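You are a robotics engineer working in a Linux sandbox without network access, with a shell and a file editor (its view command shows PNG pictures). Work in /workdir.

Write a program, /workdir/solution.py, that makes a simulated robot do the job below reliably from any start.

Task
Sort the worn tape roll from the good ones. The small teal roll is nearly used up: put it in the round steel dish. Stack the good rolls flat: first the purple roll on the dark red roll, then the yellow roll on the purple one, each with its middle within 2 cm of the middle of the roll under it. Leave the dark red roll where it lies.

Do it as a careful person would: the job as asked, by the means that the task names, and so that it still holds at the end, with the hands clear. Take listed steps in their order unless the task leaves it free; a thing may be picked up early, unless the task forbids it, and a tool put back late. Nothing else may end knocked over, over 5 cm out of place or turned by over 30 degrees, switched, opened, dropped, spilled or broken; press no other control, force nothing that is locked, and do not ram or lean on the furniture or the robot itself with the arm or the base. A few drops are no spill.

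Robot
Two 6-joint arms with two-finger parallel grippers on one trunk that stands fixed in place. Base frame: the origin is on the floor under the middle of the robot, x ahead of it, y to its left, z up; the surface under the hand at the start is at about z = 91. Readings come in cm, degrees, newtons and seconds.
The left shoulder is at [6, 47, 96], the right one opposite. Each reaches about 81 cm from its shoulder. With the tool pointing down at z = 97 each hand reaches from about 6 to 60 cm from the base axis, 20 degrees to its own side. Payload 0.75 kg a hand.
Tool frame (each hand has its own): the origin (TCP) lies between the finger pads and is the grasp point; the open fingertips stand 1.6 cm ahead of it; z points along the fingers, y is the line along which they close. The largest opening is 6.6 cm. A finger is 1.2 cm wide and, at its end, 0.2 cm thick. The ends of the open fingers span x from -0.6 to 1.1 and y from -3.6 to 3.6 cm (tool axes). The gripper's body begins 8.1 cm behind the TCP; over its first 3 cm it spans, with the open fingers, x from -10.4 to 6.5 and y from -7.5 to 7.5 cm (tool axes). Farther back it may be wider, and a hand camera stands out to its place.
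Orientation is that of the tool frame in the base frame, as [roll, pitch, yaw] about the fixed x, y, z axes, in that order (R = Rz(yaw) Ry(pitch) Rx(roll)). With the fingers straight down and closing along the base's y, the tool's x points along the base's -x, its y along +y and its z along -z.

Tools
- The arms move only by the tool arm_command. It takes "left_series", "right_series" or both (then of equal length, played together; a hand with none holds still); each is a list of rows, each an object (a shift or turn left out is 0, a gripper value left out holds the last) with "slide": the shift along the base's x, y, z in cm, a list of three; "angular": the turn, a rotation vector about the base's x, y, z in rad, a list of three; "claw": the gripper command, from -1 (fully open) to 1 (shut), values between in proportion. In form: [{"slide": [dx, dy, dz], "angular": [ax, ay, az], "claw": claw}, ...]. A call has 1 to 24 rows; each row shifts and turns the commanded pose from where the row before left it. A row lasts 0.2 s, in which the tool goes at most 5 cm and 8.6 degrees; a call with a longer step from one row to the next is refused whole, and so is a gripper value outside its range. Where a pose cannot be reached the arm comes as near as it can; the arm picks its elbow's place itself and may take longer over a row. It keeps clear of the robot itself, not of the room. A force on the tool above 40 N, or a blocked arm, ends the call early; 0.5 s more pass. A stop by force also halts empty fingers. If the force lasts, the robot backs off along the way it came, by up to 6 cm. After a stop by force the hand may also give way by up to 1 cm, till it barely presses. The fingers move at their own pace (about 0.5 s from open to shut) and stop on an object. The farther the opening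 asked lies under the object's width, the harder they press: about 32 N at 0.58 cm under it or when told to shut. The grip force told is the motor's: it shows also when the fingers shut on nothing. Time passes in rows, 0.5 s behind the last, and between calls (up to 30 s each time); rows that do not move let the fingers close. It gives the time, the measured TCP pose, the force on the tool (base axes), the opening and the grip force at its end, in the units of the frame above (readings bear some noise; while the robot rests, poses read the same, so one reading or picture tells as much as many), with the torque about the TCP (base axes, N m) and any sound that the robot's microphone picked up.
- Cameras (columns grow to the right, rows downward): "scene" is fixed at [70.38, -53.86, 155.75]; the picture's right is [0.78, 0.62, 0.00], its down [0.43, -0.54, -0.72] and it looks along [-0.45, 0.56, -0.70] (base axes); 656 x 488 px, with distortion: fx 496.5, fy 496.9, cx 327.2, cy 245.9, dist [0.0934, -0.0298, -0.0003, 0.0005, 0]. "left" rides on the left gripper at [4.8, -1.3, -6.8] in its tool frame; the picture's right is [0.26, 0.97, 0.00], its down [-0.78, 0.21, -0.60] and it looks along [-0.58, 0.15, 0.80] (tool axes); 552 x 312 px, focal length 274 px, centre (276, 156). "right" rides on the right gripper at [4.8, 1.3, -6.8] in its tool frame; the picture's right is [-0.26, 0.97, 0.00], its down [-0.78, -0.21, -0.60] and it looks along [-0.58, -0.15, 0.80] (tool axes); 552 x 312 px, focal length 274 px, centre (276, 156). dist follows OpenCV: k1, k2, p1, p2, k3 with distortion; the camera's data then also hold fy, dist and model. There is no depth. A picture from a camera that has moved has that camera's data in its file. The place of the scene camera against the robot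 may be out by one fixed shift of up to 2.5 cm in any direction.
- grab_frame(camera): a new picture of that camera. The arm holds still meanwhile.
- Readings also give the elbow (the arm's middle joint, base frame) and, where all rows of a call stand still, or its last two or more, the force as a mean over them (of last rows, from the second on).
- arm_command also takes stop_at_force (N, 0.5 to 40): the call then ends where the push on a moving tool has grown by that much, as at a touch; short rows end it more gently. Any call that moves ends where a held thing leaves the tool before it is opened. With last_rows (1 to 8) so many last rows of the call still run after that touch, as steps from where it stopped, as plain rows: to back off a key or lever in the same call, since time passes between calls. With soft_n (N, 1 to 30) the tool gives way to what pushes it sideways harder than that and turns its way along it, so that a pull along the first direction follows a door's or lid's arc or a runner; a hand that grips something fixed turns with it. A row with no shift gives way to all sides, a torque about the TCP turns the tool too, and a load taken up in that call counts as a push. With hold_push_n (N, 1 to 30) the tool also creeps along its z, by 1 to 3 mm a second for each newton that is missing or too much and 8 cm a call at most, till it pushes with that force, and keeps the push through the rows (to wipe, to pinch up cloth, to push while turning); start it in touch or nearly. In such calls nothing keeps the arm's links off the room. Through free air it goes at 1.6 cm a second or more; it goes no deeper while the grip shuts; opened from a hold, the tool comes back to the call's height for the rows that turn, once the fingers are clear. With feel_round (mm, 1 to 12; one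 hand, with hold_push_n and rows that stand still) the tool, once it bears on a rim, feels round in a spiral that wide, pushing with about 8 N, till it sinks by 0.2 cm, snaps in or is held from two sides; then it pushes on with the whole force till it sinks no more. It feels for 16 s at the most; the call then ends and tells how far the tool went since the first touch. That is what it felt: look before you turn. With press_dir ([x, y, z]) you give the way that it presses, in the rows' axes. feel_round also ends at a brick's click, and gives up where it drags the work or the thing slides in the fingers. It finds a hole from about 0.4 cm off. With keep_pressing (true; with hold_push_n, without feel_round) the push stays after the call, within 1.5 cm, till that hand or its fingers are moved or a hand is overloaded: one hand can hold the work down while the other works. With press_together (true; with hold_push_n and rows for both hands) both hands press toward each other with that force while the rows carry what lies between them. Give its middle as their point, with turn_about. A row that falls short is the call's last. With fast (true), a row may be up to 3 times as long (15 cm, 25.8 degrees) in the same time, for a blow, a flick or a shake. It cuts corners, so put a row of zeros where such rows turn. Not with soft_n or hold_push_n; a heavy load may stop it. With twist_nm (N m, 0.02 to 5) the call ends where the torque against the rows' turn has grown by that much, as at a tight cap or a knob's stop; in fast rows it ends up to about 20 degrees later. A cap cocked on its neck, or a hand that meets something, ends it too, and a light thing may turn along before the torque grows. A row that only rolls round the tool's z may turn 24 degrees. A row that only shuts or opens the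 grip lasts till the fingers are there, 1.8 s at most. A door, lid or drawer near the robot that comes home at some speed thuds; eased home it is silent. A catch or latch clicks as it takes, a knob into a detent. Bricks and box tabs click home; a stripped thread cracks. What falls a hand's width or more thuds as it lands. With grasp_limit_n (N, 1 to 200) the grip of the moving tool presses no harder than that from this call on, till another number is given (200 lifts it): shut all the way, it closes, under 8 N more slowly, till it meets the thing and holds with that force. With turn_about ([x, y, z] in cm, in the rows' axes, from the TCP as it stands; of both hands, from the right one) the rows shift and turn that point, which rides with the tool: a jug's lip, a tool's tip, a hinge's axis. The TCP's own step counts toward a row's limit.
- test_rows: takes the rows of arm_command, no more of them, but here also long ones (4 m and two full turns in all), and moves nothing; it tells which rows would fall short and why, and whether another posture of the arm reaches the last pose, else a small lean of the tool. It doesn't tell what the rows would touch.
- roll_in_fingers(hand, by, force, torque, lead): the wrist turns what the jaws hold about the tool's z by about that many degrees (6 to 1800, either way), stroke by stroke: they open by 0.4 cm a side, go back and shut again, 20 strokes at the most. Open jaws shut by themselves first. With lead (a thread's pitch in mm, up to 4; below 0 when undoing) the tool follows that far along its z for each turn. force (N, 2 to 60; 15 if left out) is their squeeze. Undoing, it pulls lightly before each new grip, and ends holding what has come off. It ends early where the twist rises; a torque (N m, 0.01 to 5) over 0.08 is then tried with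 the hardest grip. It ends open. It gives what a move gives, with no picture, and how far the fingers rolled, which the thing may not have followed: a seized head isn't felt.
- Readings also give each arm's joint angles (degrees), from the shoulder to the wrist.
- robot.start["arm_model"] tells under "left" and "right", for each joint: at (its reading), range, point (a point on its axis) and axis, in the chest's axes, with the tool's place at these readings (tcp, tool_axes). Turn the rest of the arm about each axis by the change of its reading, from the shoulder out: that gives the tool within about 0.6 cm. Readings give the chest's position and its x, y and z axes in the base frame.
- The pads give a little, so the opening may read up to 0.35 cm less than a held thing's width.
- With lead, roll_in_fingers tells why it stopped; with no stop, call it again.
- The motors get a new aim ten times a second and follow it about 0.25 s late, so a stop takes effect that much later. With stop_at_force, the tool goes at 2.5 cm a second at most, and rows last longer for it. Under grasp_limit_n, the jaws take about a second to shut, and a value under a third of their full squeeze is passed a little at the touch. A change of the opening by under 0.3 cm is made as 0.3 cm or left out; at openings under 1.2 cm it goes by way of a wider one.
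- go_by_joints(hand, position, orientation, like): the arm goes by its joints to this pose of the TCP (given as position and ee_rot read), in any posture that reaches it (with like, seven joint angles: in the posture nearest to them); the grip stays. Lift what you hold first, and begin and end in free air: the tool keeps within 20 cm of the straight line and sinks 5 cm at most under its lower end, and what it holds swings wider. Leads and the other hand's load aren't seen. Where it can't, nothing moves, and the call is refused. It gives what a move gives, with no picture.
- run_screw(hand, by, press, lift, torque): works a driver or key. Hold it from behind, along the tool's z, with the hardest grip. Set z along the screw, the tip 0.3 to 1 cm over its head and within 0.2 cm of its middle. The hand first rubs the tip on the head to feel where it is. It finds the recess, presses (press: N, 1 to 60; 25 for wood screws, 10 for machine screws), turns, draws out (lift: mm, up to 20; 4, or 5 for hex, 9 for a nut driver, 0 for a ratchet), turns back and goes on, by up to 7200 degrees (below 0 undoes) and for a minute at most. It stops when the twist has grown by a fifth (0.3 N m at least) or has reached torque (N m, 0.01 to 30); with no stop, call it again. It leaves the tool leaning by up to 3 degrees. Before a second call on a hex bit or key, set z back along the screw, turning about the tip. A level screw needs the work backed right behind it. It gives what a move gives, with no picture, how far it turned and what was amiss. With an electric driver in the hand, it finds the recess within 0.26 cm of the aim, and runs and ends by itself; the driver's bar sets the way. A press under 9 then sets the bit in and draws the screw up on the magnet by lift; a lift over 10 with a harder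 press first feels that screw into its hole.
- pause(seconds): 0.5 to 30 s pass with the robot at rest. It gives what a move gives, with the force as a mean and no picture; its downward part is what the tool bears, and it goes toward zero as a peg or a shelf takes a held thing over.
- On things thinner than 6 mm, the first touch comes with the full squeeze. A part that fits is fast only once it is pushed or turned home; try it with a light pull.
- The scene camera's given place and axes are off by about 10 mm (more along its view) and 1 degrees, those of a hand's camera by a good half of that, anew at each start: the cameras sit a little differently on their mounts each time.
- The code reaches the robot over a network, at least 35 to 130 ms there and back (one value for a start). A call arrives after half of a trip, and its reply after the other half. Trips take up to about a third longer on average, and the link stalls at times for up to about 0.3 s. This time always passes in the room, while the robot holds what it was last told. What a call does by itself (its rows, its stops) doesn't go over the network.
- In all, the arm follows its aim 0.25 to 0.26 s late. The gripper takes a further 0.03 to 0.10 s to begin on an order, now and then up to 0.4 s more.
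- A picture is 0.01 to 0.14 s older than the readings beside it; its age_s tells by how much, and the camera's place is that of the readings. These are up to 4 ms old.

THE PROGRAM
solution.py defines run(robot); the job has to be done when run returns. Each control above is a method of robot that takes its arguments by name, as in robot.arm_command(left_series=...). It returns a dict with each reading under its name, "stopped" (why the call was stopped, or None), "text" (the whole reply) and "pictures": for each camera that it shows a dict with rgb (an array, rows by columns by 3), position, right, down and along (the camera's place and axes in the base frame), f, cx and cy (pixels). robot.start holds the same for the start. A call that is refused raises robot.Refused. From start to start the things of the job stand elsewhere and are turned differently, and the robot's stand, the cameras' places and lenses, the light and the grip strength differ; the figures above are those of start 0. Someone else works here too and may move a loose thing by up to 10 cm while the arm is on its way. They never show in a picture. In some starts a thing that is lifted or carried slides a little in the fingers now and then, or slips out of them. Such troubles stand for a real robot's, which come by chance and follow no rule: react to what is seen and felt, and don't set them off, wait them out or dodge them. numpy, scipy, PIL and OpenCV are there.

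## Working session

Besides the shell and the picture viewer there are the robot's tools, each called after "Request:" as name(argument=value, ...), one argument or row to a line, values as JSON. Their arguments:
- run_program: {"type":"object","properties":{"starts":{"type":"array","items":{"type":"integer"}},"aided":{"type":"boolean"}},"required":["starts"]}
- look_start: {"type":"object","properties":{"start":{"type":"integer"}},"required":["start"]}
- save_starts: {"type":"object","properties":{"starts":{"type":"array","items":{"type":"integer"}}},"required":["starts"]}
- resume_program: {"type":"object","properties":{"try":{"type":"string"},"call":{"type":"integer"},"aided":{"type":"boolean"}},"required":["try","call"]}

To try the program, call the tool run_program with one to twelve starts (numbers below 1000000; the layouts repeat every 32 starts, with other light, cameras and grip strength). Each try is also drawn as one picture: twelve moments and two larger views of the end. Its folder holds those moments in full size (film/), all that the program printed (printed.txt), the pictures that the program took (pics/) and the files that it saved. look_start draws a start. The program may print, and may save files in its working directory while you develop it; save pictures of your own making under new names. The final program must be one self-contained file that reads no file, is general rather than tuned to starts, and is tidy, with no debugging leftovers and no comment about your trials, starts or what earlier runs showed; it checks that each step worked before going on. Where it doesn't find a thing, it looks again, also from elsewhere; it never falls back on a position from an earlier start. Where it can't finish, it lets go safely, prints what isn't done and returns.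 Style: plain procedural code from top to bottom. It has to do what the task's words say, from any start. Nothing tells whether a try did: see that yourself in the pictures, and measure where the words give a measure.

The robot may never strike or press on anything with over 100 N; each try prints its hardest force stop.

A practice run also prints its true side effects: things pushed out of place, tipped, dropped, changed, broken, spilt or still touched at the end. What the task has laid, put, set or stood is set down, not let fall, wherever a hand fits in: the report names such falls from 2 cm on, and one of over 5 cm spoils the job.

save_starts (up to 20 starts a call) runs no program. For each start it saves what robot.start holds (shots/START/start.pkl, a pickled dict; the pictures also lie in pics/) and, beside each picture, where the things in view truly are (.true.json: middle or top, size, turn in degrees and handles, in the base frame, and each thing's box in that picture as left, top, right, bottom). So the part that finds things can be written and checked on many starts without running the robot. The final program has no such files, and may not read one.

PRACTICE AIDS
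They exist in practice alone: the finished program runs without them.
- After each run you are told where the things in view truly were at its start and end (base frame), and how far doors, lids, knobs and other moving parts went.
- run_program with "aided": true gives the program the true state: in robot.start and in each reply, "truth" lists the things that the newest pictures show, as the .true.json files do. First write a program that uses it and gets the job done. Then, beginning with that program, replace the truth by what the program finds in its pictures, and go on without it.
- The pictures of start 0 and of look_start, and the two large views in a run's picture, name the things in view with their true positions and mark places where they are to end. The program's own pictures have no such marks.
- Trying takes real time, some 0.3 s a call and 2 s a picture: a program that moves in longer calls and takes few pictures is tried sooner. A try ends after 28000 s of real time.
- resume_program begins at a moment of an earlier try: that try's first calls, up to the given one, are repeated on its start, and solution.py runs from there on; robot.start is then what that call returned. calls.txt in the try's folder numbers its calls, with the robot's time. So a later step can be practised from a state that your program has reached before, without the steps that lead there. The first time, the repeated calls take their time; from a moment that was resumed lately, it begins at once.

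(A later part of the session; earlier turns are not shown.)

Request:
run_program(
  starts=[212,213,214,215,216,217,218,219,220,221],
)

```text
start 212: the program ran to its end; ended at 167 s after 148 calls; force stops 0; side effects: none; picture: runs/020_start212/film.png
truly, at the start (base frame, cm): tape roll middle [30.2, -1.6, 92.2], turned -104.0 degrees; steel parts dish middle [34.4, 15.0, 93.1], turned 35.0 degrees; tape roll middle [32.3, -15.1, 92.2], turned -146.0 degrees; tape roll middle [45.0, -8.0, 92.2], turned -90.0 degrees; tape roll middle [44.3, -25.9, 92.2], turned -3.0 degrees; 19 mm wrench middle [36.7, -34.5, 91.4], turned -46.0 degrees; 13 mm wrench middle [32.7, -38.9, 91.4], turned -68.0 degrees; tool box lid middle [62.7, -38.5, 101.1], turned to -0.0 degrees (shut 0.0, open 105.0); sanding block middle [65.5, -37.0, 103.5], turned -66.0 degrees; tool box middle [62.8, -38.5, 95.6], turned -68.0 degrees; drill bit case lid middle [64.5, -3.5, 103.2], turned to -0.0 degrees (shut 0.0, open 105.0); second drawer middle [46.1, -3.9, 75.7], slid to 0.0 (shut 0.0, open 42.0); work lamp middle [39.3, -60.8, 96.4], turned -66.0 degrees; drill bit case middle [64.5, -3.5, 96.9], turned -88.0 degrees; basket middle [64.5, -3.5, 96.2], turned -88.0 degrees
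truly, at the end (base frame, cm): tape roll middle [34.9, 15.1, 93.6], turned -92.0 degrees; steel parts dish middle [34.4, 15.0, 93.1], turned 35.0 degrees; tape roll middle [45.0, -8.2, 94.6], turned -150.0 degrees; tape roll middle [45.0, -8.0, 92.2], turned -90.0 degrees; tape roll middle [44.8, -8.4, 97.0], turned 14.0 degrees; 13 mm wrench middle [32.7, -38.9, 91.4], turned -68.0 degrees; 19 mm wrench middle [36.7, -34.5, 91.4], turned -46.0 degrees; tool box lid middle [62.7, -38.5, 101.1], turned to -0.0 degrees (shut 0.0, open 105.0); sanding block middle [65.5, -37.0, 103.5], turned -66.0 degrees; tool box middle [62.8, -38.5, 95.6], turned -68.0 degrees; first drawer middle [46.1, 43.4, 75.7], slid to 0.0 (shut 0.0, open 42.0)
truly, parts that move: tool box lid turns from 0 (shut) to 105 (open) degrees: -0 at the start, -0 to -0 on the way, -0 at the end; drill bit case lid turns from 0 (shut) to 105 (open) degrees: -0 at the start, -0 to -0 on the way, -0 at the end; second drawer slides from 0 (shut) to 420 (open) mm: 0 at the start, 0 to 0 on the way, 0 at the end; first drawer slides from 0 (shut) to 420 (open) mm: 0 at the start, 0 to 0 on the way, 0 at the end

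start 213: the program ran to its end; ended at 173 s after 144 calls; force stops 0; side effects: none; picture: runs/020_start213/film.png
truly, at the start (base frame, cm): tape roll middle [28.9, 5.8, 92.2], turned -89.0 degrees; steel parts dish middle [37.1, 23.0, 93.1], turned 134.0 degrees; tape roll middle [32.1, -12.0, 92.2], turned 93.0 degrees; tape roll middle [45.0, -8.0, 92.2], turned -90.0 degrees; tape roll middle [46.0, -22.0, 92.2], turned -90.0 degrees; 19 mm wrench middle [36.7, -34.6, 91.4], turned -46.0 degrees; 13 mm wrench middle [32.7, -38.9, 91.4], turned -68.0 degrees; drill bit case lid middle [64.5, -3.5, 103.2], turned to -0.0 degrees (shut 0.0, open 105.0); second drawer middle [46.1, -3.9, 75.7], slid to 0.0 (shut 0.0, open 42.0); drill bit case middle [64.5, -3.5, 96.9], turned -88.0 degrees; basket middle [64.5, -3.5, 96.2], turned -88.0 degrees
truly, at the end (base frame, cm): tape roll middle [37.5, 23.7, 93.6], turned -68.0 degrees; steel parts dish middle [37.1, 23.0, 93.1], turned 134.0 degrees; tape roll middle [44.9, -8.1, 94.6], turned 89.0 degrees; tape roll middle [45.0, -8.0, 92.2], turned -90.0 degrees; tape roll middle [45.0, -7.7, 97.0], turned -71.0 degrees; 13 mm wrench middle [32.7, -38.9, 91.4], turned -68.0 degrees; 19 mm wrench middle [36.7, -34.6, 91.4], turned -46.0 degrees; lamp button middle [40.3, -63.5, 99.9], slid to -0.0 (shut 0.0, open 0.2); work lamp middle [39.3, -60.8, 96.4], turned -66.0 degrees; tool box lid middle [62.7, -38.6, 101.1], turned to -0.0 degrees (shut 0.0, open 105.0); tool box middle [62.8, -38.5, 95.6], turned -68.0 degrees; 22 mm wrench middle [43.6, -75.3, 92.9], turned -16.0 degrees
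truly, parts that move: drill bit case lid turns from 0 (shut) to 105 (open) degrees: -0 at the start, -0 to -0 on the way, -0 at the end; second drawer slides from 0 (shut) to 420 (open) mm: 0 at the start, 0 to 0 on the way, 0 at the end; lamp button slides from 0 (shut) to 2 (open) mm: -0 at the start, -0 to -0 on the way, -0 at the end; tool box lid turns from 0 (shut) to 105 (open) degrees: -0 at the start, -0 to -0 on the way, -0 at the end; first drawer slides from 0 (shut) to 420 (open) mm: 0 at the start, 0 to 0 on the way, 0 at the end

start 214: the program ran to its end; ended at 167 s after 145 calls; force stops 0; side effects: none; picture: runs/020_start214/film.png
truly, at the start (base frame, cm): tape roll middle [31.2, 5.7, 92.2], turned 16.0 degrees; steel parts dish middle [42.2, 19.8, 93.1], turned -9.0 degrees; tape roll middle [32.9, -15.0, 92.2], turned 78.0 degrees; tape roll middle [44.8, -12.7, 92.2], turned 99.0 degrees; tape roll middle [44.2, -31.5, 92.2], turned 3.0 degrees; 19 mm wrench middle [36.7, -34.6, 91.4], turned -46.0 degrees; 13 mm wrench middle [32.7, -38.9, 91.4], turned -68.0 degrees; drill bit case lid middle [64.5, -3.5, 103.2], turned to -0.0 degrees (shut 0.0, open 105.0); second drawer middle [46.1, -3.9, 75.7], slid to 0.0 (shut 0.0, open 42.0); tool box lid middle [62.7, -38.6, 101.1], turned to -0.0 degrees (shut 0.0, open 105.0); drill bit case middle [64.5, -3.5, 96.9], turned -88.0 degrees; basket middle [64.5, -3.5, 96.2], turned -88.0 degrees; sanding block middle [65.5, -37.0, 103.5], turned -66.0 degrees; tool box middle [62.8, -38.5, 95.6], turned -68.0 degrees
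truly, at the end (base frame, cm): tape roll middle [42.6, 20.5, 93.6], turned 40.0 degrees; steel parts dish middle [42.2, 19.8, 93.1], turned -9.0 degrees; tape roll middle [44.7, -12.9, 94.6], turned 72.0 degrees; tape roll middle [44.8, -12.7, 92.2], turned 99.0 degrees; tape roll middle [44.5, -13.0, 97.0], turned 28.0 degrees; 13 mm wrench middle [32.7, -38.9, 91.4], turned -68.0 degrees; 19 mm wrench middle [36.7, -34.6, 91.4], turned -46.0 degrees; lamp button middle [40.3, -63.5, 99.9], slid to -0.0 (shut 0.0, open 0.2); work lamp middle [39.3, -60.8, 96.4], turned -66.0 degrees; tool box lid middle [62.7, -38.6, 101.1], turned to -0.0 degrees (shut 0.0, open 105.0); sanding block middle [65.5, -37.0, 103.5], turned -66.0 degrees; tool box middle [62.8, -38.5, 95.6], turned -68.0 degrees; 22 mm wrench middle [43.6, -75.3, 92.9], turned -16.0 degrees
truly, parts that move: drill bit case lid turns from 0 (shut) to 105 (open) degrees: -0 at the start, -0 to -0 on the way, -0 at the end; second drawer slides from 0 (shut) to 420 (open) mm: 0 at the start, 0 to 0 on the way, 0 at the end; tool box lid turns from 0 (shut) to 105 (open) degrees: -0 at the start, -0 to -0 on the way, -0 at the end; lamp button slides from 0 (shut) to 2 (open) mm: -0 at the start, -0 to -0 on the way, -0 at the end; first drawer slides from 0 (shut) to 420 (open) mm: 0 at the start, 0 to 0 on the way, 0 at the end

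start 215: the program ran to its end; ended at 171 s after 138 calls; force stops 0; side effects: none; picture: runs/020_start215/film.png
truly, at the start (base frame, cm): tape roll middle [35.0, 8.7, 92.2], turned -27.0 degrees; steel parts dish middle [49.0, 17.0, 93.1], turned -90.0 degrees; tape roll middle [41.5, -11.9, 92.2], turned -177.0 degrees; tape roll middle [48.1, 1.4, 92.2], turned -144.0 degrees; tape roll middle [48.6, -26.3, 92.2], turned -167.0 degrees; 19 mm wrench middle [41.7, -29.5, 91.4], turned -46.0 degrees; 13 mm wrench middle [37.7, -33.9, 91.4], turned -68.0 degrees; second drawer middle [51.1, 1.1, 75.7], slid to 0.0 (shut 0.0, open 42.0); tool box lid middle [67.7, -33.5, 101.1], turned to -0.0 degrees (shut 0.0, open 105.0); sanding block middle [70.5, -32.0, 103.5], turned -66.0 degrees; drill bit case lid middle [69.5, 1.5, 103.2], turned to -0.0 degrees (shut 0.0, open 105.0); tool box middle [67.8, -33.5, 95.6], turned -68.0 degrees; work lamp middle [44.3, -55.8, 96.4], turned -66.0 degrees; drill bit case middle [69.5, 1.5, 96.9], turned -88.0 degrees; basket middle [69.5, 1.5, 96.2], turned -88.0 degrees
truly, at the end (base frame, cm): tape roll middle [49.4, 17.5, 93.6], turned -12.0 degrees; steel parts dish middle [49.0, 17.0, 93.1], turned -90.0 degrees; tape roll middle [47.9, 1.4, 94.6], turned -167.0 degrees; tape roll middle [48.1, 1.4, 92.2], turned -144.0 degrees; tape roll middle [47.9, 1.6, 97.0], turned -138.0 degrees; 13 mm wrench middle [37.7, -33.9, 91.4], turned -68.0 degrees; 19 mm wrench middle [41.7, -29.5, 91.4], turned -46.0 degrees; lamp button middle [45.3, -58.5, 99.9], slid to -0.0 (shut 0.0, open 0.2); work lamp middle [44.3, -55.8, 96.4], turned -66.0 degrees; tool box lid middle [67.7, -33.5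, 101.1], turned to -0.0 degrees (shut 0.0, open 105.0); sanding block middle [70.5, -32.0, 103.5], turned -66.0 degrees; tool box middle [67.8, -33.5, 95.6], turned -68.0 degrees; 22 mm wrench middle [48.6, -70.2, 92.9], turned -16.0 degrees; 19 mm wrench middle [47.5, -70.8, 92.4], turned 10.0 degrees; circuit tester middle [36.9, -76.4, 92.0], turned -57.0 degrees; first drawer middle [51.1, 48.4, 75.7], slid to 0.0 (shut 0.0, open 42.0)
truly, parts that move: second drawer slides from 0 (shut) to 420 (open) mm: 0 at the start, 0 to 0 on the way, 0 at the end; tool box lid turns from 0 (shut) to 105 (open) degrees: -0 at the start, -0 to -0 on the way, -0 at the end; drill bit case lid turns from 0 (shut) to 105 (open) degrees: -0 at the start, -0 to -0 on the way, -0 at the end; first drawer slides from 0 (shut) to 420 (open) mm: 0 at the start, 0 to 0 on the way, 0 at the end; lamp button slides from 0 (shut) to 2 (open) mm: -0 at the start, -0 to -0 on the way, -0 at the end

start 216: the program ran to its end; ended at 161 s after 139 calls; force stops 0; side effects: none; picture: runs/020_start216/film.png
truly, at the start (base frame, cm): tape roll middle [32.4, 6.3, 92.2], turned -10.0 degrees; steel parts dish middle [39.8, 32.2, 93.1], turned 47.0 degrees; tape roll middle [32.3, -9.3, 92.2], turned 5.0 degrees; tape roll middle [45.0, 2.0, 92.2], turned -90.0 degrees; tape roll middle [46.0, -12.0, 92.2], turned -90.0 degrees; 19 mm wrench middle [36.7, -24.6, 91.4], turned -46.0 degrees; 13 mm wrench middle [32.7, -28.9, 91.4], turned -68.0 degrees; drill bit case lid middle [64.5, 6.5, 103.2], turned to -0.0 degrees (shut 0.0, open 105.0); second drawer middle [46.1, 6.1, 75.7], slid to 0.0 (shut 0.0, open 42.0); drill bit case middle [64.5, 6.5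, 96.9], turned -88.0 degrees; basket middle [64.5, 6.5, 96.2], turned -88.0 degrees; tool box lid middle [62.7, -28.6, 101.1], turned to -0.0 degrees (shut 0.0, open 105.0); sanding block middle [65.5, -27.0, 103.5], turned -66.0 degrees; tool box middle [62.8, -28.5, 95.6], turned -68.0 degrees
truly, at the end (base frame, cm): tape roll middle [40.1, 32.7, 93.6], turned 3.0 degrees; steel parts dish middle [39.8, 32.2, 93.1], turned 47.0 degrees; tape roll middle [45.0, 1.8, 94.6], turned 4.0 degrees; tape roll middle [45.0, 2.0, 92.2], turned -90.0 degrees; tape roll middle [44.8, 1.7, 97.0], turned -72.0 degrees; 13 mm wrench middle [32.7, -28.9, 91.4], turned -68.0 degrees; work lamp middle [39.3, -50.8, 96.4], turned -66.0 degrees; 19 mm wrench middle [36.7, -24.6, 91.4], turned -46.0 degrees; tool box lid middle [62.7, -28.6, 101.1], turned to -0.0 degrees (shut 0.0, open 105.0); sanding block middle [65.5, -27.0, 103.5], turned -66.0 degrees; tool box middle [62.8, -28.5, 95.6], turned -68.0 degrees; tester lead middle [24.4, -65.2, 80.6]; drill bit case lid middle [64.5, 6.5, 103.2], turned to -0.0 degrees (shut 0.0, open 105.0)
truly, parts that move: drill bit case lid turns from 0 (shut) to 105 (open) degrees: -0 at the start, -0 to -0 on the way, -0 at the end; second drawer slides from 0 (shut) to 420 (open) mm: 0 at the start, 0 to 0 on the way, 0 at the end; tool box lid turns from 0 (shut) to 105 (open) degrees: -0 at the start, -0 to -0 on the way, -0 at the end; first drawer slides from 0 (shut) to 420 (open) mm: 0 at the start, 0 to 0 on the way, 0 at the end

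start 217: the program ran to its end; ended at 173 s after 147 calls; force stops 0; side effects: none; picture: runs/020_start217/film.png
truly, at the start (base frame, cm): tape roll middle [31.4, 5.8, 92.2], turned -165.0 degrees; steel parts dish middle [44.0, 12.0, 93.1], turned -90.0 degrees; tape roll middle [33.9, -13.9, 92.2], turned -13.0 degrees; tape roll middle [45.0, -8.0, 92.2], turned -90.0 degrees; tape roll middle [46.0, -22.0, 92.2], turned -90.0 degrees; 19 mm wrench middle [36.7, -34.6, 91.4], turned -46.0 degrees; 13 mm wrench middle [32.7, -38.9, 91.4], turned -68.0 degrees; drill bit case lid middle [64.5, -3.5, 103.2], turned to -0.0 degrees (shut 0.0, open 105.0); second drawer middle [46.1, -3.9, 75.7], slid to 0.0 (shut 0.0, open 42.0); tool box lid middle [62.7, -38.6, 101.1], turned to -0.0 degrees (shut 0.0, open 105.0); drill bit case middle [64.5, -3.5, 96.9], turned -88.0 degrees; basket middle [64.5, -3.5, 96.2], turned -88.0 degrees; sanding block middle [65.5, -37.0, 103.5], turned -66.0 degrees; tool box middle [62.8, -38.5, 95.6], turned -68.0 degrees
truly, at the end (base frame, cm): tape roll middle [44.4, 12.0, 93.6], turned -149.0 degrees; steel parts dish middle [44.0, 12.0, 93.1], turned -90.0 degrees; tape roll middle [44.9, -8.3, 94.6], turned -18.0 degrees; tape roll middle [45.0, -8.0, 92.2], turned -90.0 degrees; tape roll middle [44.9, -8.5, 97.0], turned -72.0 degrees; 13 mm wrench middle [32.7, -38.9, 91.4], turned -68.0 degrees; 19 mm wrench middle [36.7, -34.6, 91.4], turned -46.0 degrees; lamp button middle [40.3, -63.5, 99.9], slid to -0.0 (shut 0.0, open 0.2); work lamp middle [39.3, -60.8, 96.4], turned -66.0 degrees; tool box lid middle [62.7, -38.6, 101.1], turned to -0.0 degrees (shut 0.0, open 105.0);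 sanding block middle [65.5, -37.0, 103.5], turned -66.0 degrees; tool box middle [62.8, -38.5, 95.6], turned -68.0 degrees; 22 mm wrench middle [43.6, -75.3, 92.9], turned -16.0 degrees; 19 mm wrench middle [42.5, -75.8, 92.4], turned 10.0 degrees
truly, parts that move: drill bit case lid turns from 0 (shut) to 105 (open) degrees: -0 at the start, -0 to -0 on the way, -0 at the end; second drawer slides from 0 (shut) to 420 (open) mm: 0 at the start, 0 to 0 on the way, 0 at the end; tool box lid turns from 0 (shut) to 105 (open) degrees: -0 at the start, -0 to -0 on the way, -0 at the end; lamp button slides from 0 (shut) to 2 (open) mm: -0 at the start, -0 to -0 on the way, -0 at the end; first drawer slides from 0 (shut) to 420 (open) mm: 0 at the start, 0 to 0 on the way, 0 at the end

start 218: the program ran to its end; ended at 168 s after 147 calls; force stops 0; side effects: none; picture: runs/020_start218/film.png
truly, at the start (base frame, cm): tape roll middle [29.4, 10.6, 92.2], turned 106.0 degrees; steel parts dish middle [44.0, 12.0, 93.1], turned -90.0 degrees; tape roll middle [30.6, -17.6, 92.2], turned -38.0 degrees; tape roll middle [38.9, -4.1, 92.2], turned 24.0 degrees; tape roll middle [45.3, -22.8, 92.2], turned 89.0 degrees; 19 mm wrench middle [36.7, -34.5, 91.4], turned -46.0 degrees; 13 mm wrench middle [32.7, -38.9, 91.4], turned -68.0 degrees; tool box lid middle [62.7, -38.5, 101.1], turned to -0.0 degrees (shut 0.0, open 105.0); sanding block middle [65.5, -37.0, 103.5], turned -66.0 degrees; tool box middle [62.8, -38.5, 95.6], turned -68.0 degrees; drill bit case lid middle [64.5, -3.5, 103.2], turned to -0.0 degrees (shut 0.0, open 105.0); drill bit case middle [64.5, -3.5, 96.9], turned -88.0 degrees; basket middle [64.5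, -3.5, 96.2], turned -88.0 degrees; second drawer middle [46.1, -3.9, 75.7], slid to 0.0 (shut 0.0, open 42.0); work lamp middle [39.3, -60.8, 96.4], turned -66.0 degrees; lamp button middle [40.3, -63.5, 99.9], slid to -0.0 (shut 0.0, open 0.2)
truly, at the end (base frame, cm): tape roll middle [44.7, 12.9, 93.6], turned 121.0 degrees; steel parts dish middle [44.0, 12.0, 93.1], turned -90.0 degrees; tape roll middle [38.6, -4.1, 94.6], turned -30.0 degrees; tape roll middle [38.9, -4.1, 92.2], turned 24.0 degrees; tape roll middle [38.5, -4.3, 97.0], turned 117.0 degrees; 13 mm wrench middle [32.7, -38.9, 91.4], turned -68.0 degrees; 19 mm wrench middle [36.7, -34.5, 91.4], turned -46.0 degrees; lamp button middle [40.3, -63.5, 99.9], slid to -0.0 (shut 0.0, open 0.2); work lamp middle [39.3, -60.8, 96.4], turned -66.0 degrees; tool box lid middle [62.7, -38.5, 101.1], turned to -0.0 degrees (shut 0.0, open 105.0); sanding block middle [65.5, -37.0, 103.5], turned -66.0 degrees; tool box middle [62.8, -38.5, 95.6], turned -68.0 degrees; 22 mm wrench middle [43.6, -75.2, 92.9], turned -16.0 degrees
truly, parts that move: tool box lid turns from 0 (shut) to 105 (open) degrees: -0 at the start, -0 to -0 on the way, -0 at the end; drill bit case lid turns from 0 (shut) to 105 (open) degrees: -0 at the start, -0 to -0 on the way, -0 at the end; second drawer slides from 0 (shut) to 420 (open) mm: 0 at the start, 0 to 0 on the way, 0 at the end; lamp button slides from 0 (shut) to 2 (open) mm: -0 at the start, -0 to -0 on the way, -0 at the end; first drawer slides from 0 (shut) to 420 (open) mm: 0 at the start, 0 to 0 on the way, 0 at the end

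start 219: the program ran to its end; ended at 182 s after 147 calls; force stops 0; side effects: none; picture: runs/020_start219/film.png
truly, at the start (base frame, cm): tape roll middle [31.1, 8.8, 92.2], turned 168.0 degrees; steel parts dish middle [39.7, 22.4, 93.1], turned -173.0 degrees; tape roll middle [35.0, -6.0, 92.2], turned -90.0 degrees; tape roll middle [42.5, 6.3, 92.2], turned -73.0 degrees; tape roll middle [43.3, -20.3, 92.2], turned 132.0 degrees; 19 mm wrench middle [36.7, -24.6, 91.4], turned -46.0 degrees; 13 mm wrench middle [32.7, -28.9, 91.4], turned -68.0 degrees; drill bit case lid middle [64.5, 6.5, 103.2], turned to -0.0 degrees (shut 0.0, open 105.0); drill bit case middle [64.5, 6.5, 96.9], turned -88.0 degrees; basket middle [64.5, 6.5, 96.2], turned -88.0 degrees; second drawer middle [46.1, 6.1, 75.7], slid to 0.0 (shut 0.0, open 42.0); tool box lid middle [62.7, -28.6, 101.1], turned to -0.0 degrees (shut 0.0, open 105.0); sanding block middle [65.5, -27.0, 103.5], turned -66.0 degrees; tool box middle [62.8, -28.5, 95.6], turned -68.0 degrees; work lamp middle [39.3, -50.8, 96.4], turned -66.0 degrees
truly, at the end (base frame, cm): tape roll middle [40.2, 23.6, 93.6], turned -175.0 degrees; steel parts dish middle [39.7, 22.4, 93.1], turned -173.0 degrees; tape roll middle [42.4, 6.5, 94.6], turned -77.0 degrees; tape roll middle [42.5, 6.3, 92.2], turned -73.0 degrees; tape roll middle [42.2, 6.6, 97.0], turned 151.0 degrees; 13 mm wrench middle [32.7, -28.9, 91.4], turned -68.0 degrees; work lamp middle [39.3, -50.8, 96.4], turned -66.0 degrees; 19 mm wrench middle [36.7, -24.6, 91.4], turned -46.0 degrees; tool box lid middle [62.7, -28.6, 101.1], turned to -0.0 degrees (shut 0.0, open 105.0); sanding block middle [65.5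, -27.0, 103.5], turned -66.0 degrees; 22 mm wrench middle [43.6, -65.3, 92.9], turned -16.0 degrees; tool box middle [62.8, -28.5, 95.6], turned -68.0 degrees; circuit tester middle [31.9, -71.4, 92.0], turned -57.0 degrees; tester lead middle [24.4, -65.2, 80.6]
truly, parts that move: drill bit case lid turns from 0 (shut) to 105 (open) degrees: -0 at the start, -0 to -0 on the way, -0 at the end; second drawer slides from 0 (shut) to 420 (open) mm: 0 at the start, 0 to 0 on the way, 0 at the end; tool box lid turns from 0 (shut) to 105 (open) degrees: -0 at the start, -0 to -0 on the way, -0 at the end; first drawer slides from 0 (shut) to 420 (open) mm: 0 at the start, 0 to 0 on the way, 0 at the end

start 220: the program ran to its end; ended at 168 s after 135 calls; force stops 0; side effects: none; picture: runs/020_start220/film.png
truly, at the start (base frame, cm): tape roll middle [41.2, 4.8, 92.2], turned 73.0 degrees; steel parts dish middle [54.0, 12.0, 93.1], turned -90.0 degrees; tape roll middle [42.0, -13.3, 92.2], turned -84.0 degrees; tape roll middle [55.0, -8.0, 92.2], turned -90.0 degrees; tape roll middle [54.5, -20.9, 92.2], turned 9.0 degrees; 19 mm wrench middle [46.7, -34.5, 91.4], turned -46.0 degrees; 13 mm wrench middle [42.7, -38.9, 91.4], turned -68.0 degrees; second drawer middle [56.1, -3.9, 75.7], slid to 0.0 (shut 0.0, open 42.0)
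truly, at the end (base frame, cm): tape roll middle [54.4, 12.5, 93.6], turned 82.0 degrees; steel parts dish middle [54.0, 12.0, 93.1], turned -90.0 degrees; tape roll middle [54.8, -8.2, 94.6], turned -86.0 degrees; tape roll middle [55.0, -8.0, 92.2], turned -90.0 degrees; tape roll middle [54.8, -8.0, 97.0], turned 25.0 degrees; 13 mm wrench middle [42.7, -38.9, 91.4], turned -68.0 degrees; 19 mm wrench middle [46.7, -34.5, 91.4], turned -46.0 degrees; lamp button middle [50.3, -63.5, 99.9], slid to -0.0 (shut 0.0, open 0.2); work lamp middle [49.3, -60.8, 96.4], turned -66.0 degrees; tool box lid middle [72.7, -38.5, 101.1], turned to -0.0 degrees (shut 0.0, open 105.0); tool box middle [72.8, -38.5, 95.6], turned -68.0 degrees
truly, parts that move: second drawer slides from 0 (shut) to 420 (open) mm: 0 at the start, 0 to 0 on the way, 0 at the end; lamp button slides from 0 (shut) to 2 (open) mm: -0 at the start, -0 to -0 on the way, -0 at the end; tool box lid turns from 0 (shut) to 105 (open) degrees: -0 at the start, -0 to -0 on the way, -0 at the end; first drawer slides from 0 (shut) to 420 (open) mm: 0 at the start, 0 to 0 on the way, 0 at the end; drill bit case lid turns from 0 (shut) to 105 (open) degrees: -0 at the start, -0 to -0 on the way, -0 at the end

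start 221: the program ran to its end; ended at 171 s after 136 calls; force stops 0; side effects: none; picture: runs/020_start221/film.png
truly, at the start (base frame, cm): tape roll middle [36.1, 0.9, 92.2], turned 163.0 degrees; steel parts dish middle [41.7, 20.7, 93.1], turned -35.0 degrees; tape roll middle [35.5, -13.8, 92.2], turned 36.0 degrees; tape roll middle [50.0, -8.0, 92.2], turned -90.0 degrees; tape roll middle [47.7, -20.0, 92.2], turned -179.0 degrees; 19 mm wrench middle [41.7, -34.5, 91.4], turned -46.0 degrees; 13 mm wrench middle [37.7, -38.9, 91.4], turned -68.0 degrees; second drawer middle [51.1, -3.9, 75.7], slid to 0.0 (shut 0.0, open 42.0); drill bit case lid middle [69.5, -3.5, 103.2], turned to -0.0 degrees (shut 0.0, open 105.0); tool box lid middle [67.7, -38.5, 101.1], turned to -0.0 degrees (shut 0.0, open 105.0); drill bit case middle [69.5, -3.5, 96.9], turned -88.0 degrees; basket middle [69.5, -3.5, 96.2], turned -88.0 degrees; sanding block middle [70.5, -37.0, 103.5], turned -66.0 degrees; tool box middle [67.8, -38.5, 95.6], turned -68.0 degrees
truly, at the end (base frame, cm): tape roll middle [42.0, 21.6, 93.6], turned -177.0 degrees; steel parts dish middle [41.7, 20.7, 93.1], turned -35.0 degrees; tape roll middle [49.9, -8.2, 94.6], turned 32.0 degrees; tape roll middle [50.0, -8.0, 92.2], turned -90.0 degrees; tape roll middle [50.0, -8.2, 97.0], turned -167.0 degrees; 13 mm wrench middle [37.7, -38.9, 91.4], turned -68.0 degrees; 19 mm wrench middle [41.7, -34.5, 91.4], turned -46.0 degrees; lamp button middle [45.3, -63.5, 99.9], slid to -0.0 (shut 0.0, open 0.2); work lamp middle [44.3, -60.8, 96.4], turned -66.0 degrees; tool box lid middle [67.7, -38.5, 101.1], turned to -0.0 degrees (shut 0.0, open 105.0); sanding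 block middle [70.5, -37.0, 103.5], turned -66.0 degrees; tool box middle [67.8, -38.5, 95.6], turned -68.0 degrees; first drawer middle [51.1, 43.4, 75.7], slid to 0.0 (shut 0.0, open 42.0); 22 mm wrench middle [48.6, -75.2, 92.9], turned -16.0 degrees
truly, parts that move: second drawer slides from 0 (shut) to 420 (open) mm: 0 at the start, 0 to 0 on the way, 0 at the end; drill bit case lid turns from 0 (shut) to 105 (open) degrees: -0 at the start, -0 to -0 on the way, -0 at the end; tool box lid turns from 0 (shut) to 105 (open) degrees: -0 at the start, -0 to -0 on the way, -0 at the end; lamp button slides from 0 (shut) to 2 (open) mm: -0 at the start, -0 to -0 on the way, -0 at the end; first drawer slides from 0 (shut) to 420 (open) mm: 0 at the start, 0 to 0 on the way, 0 at the end
```

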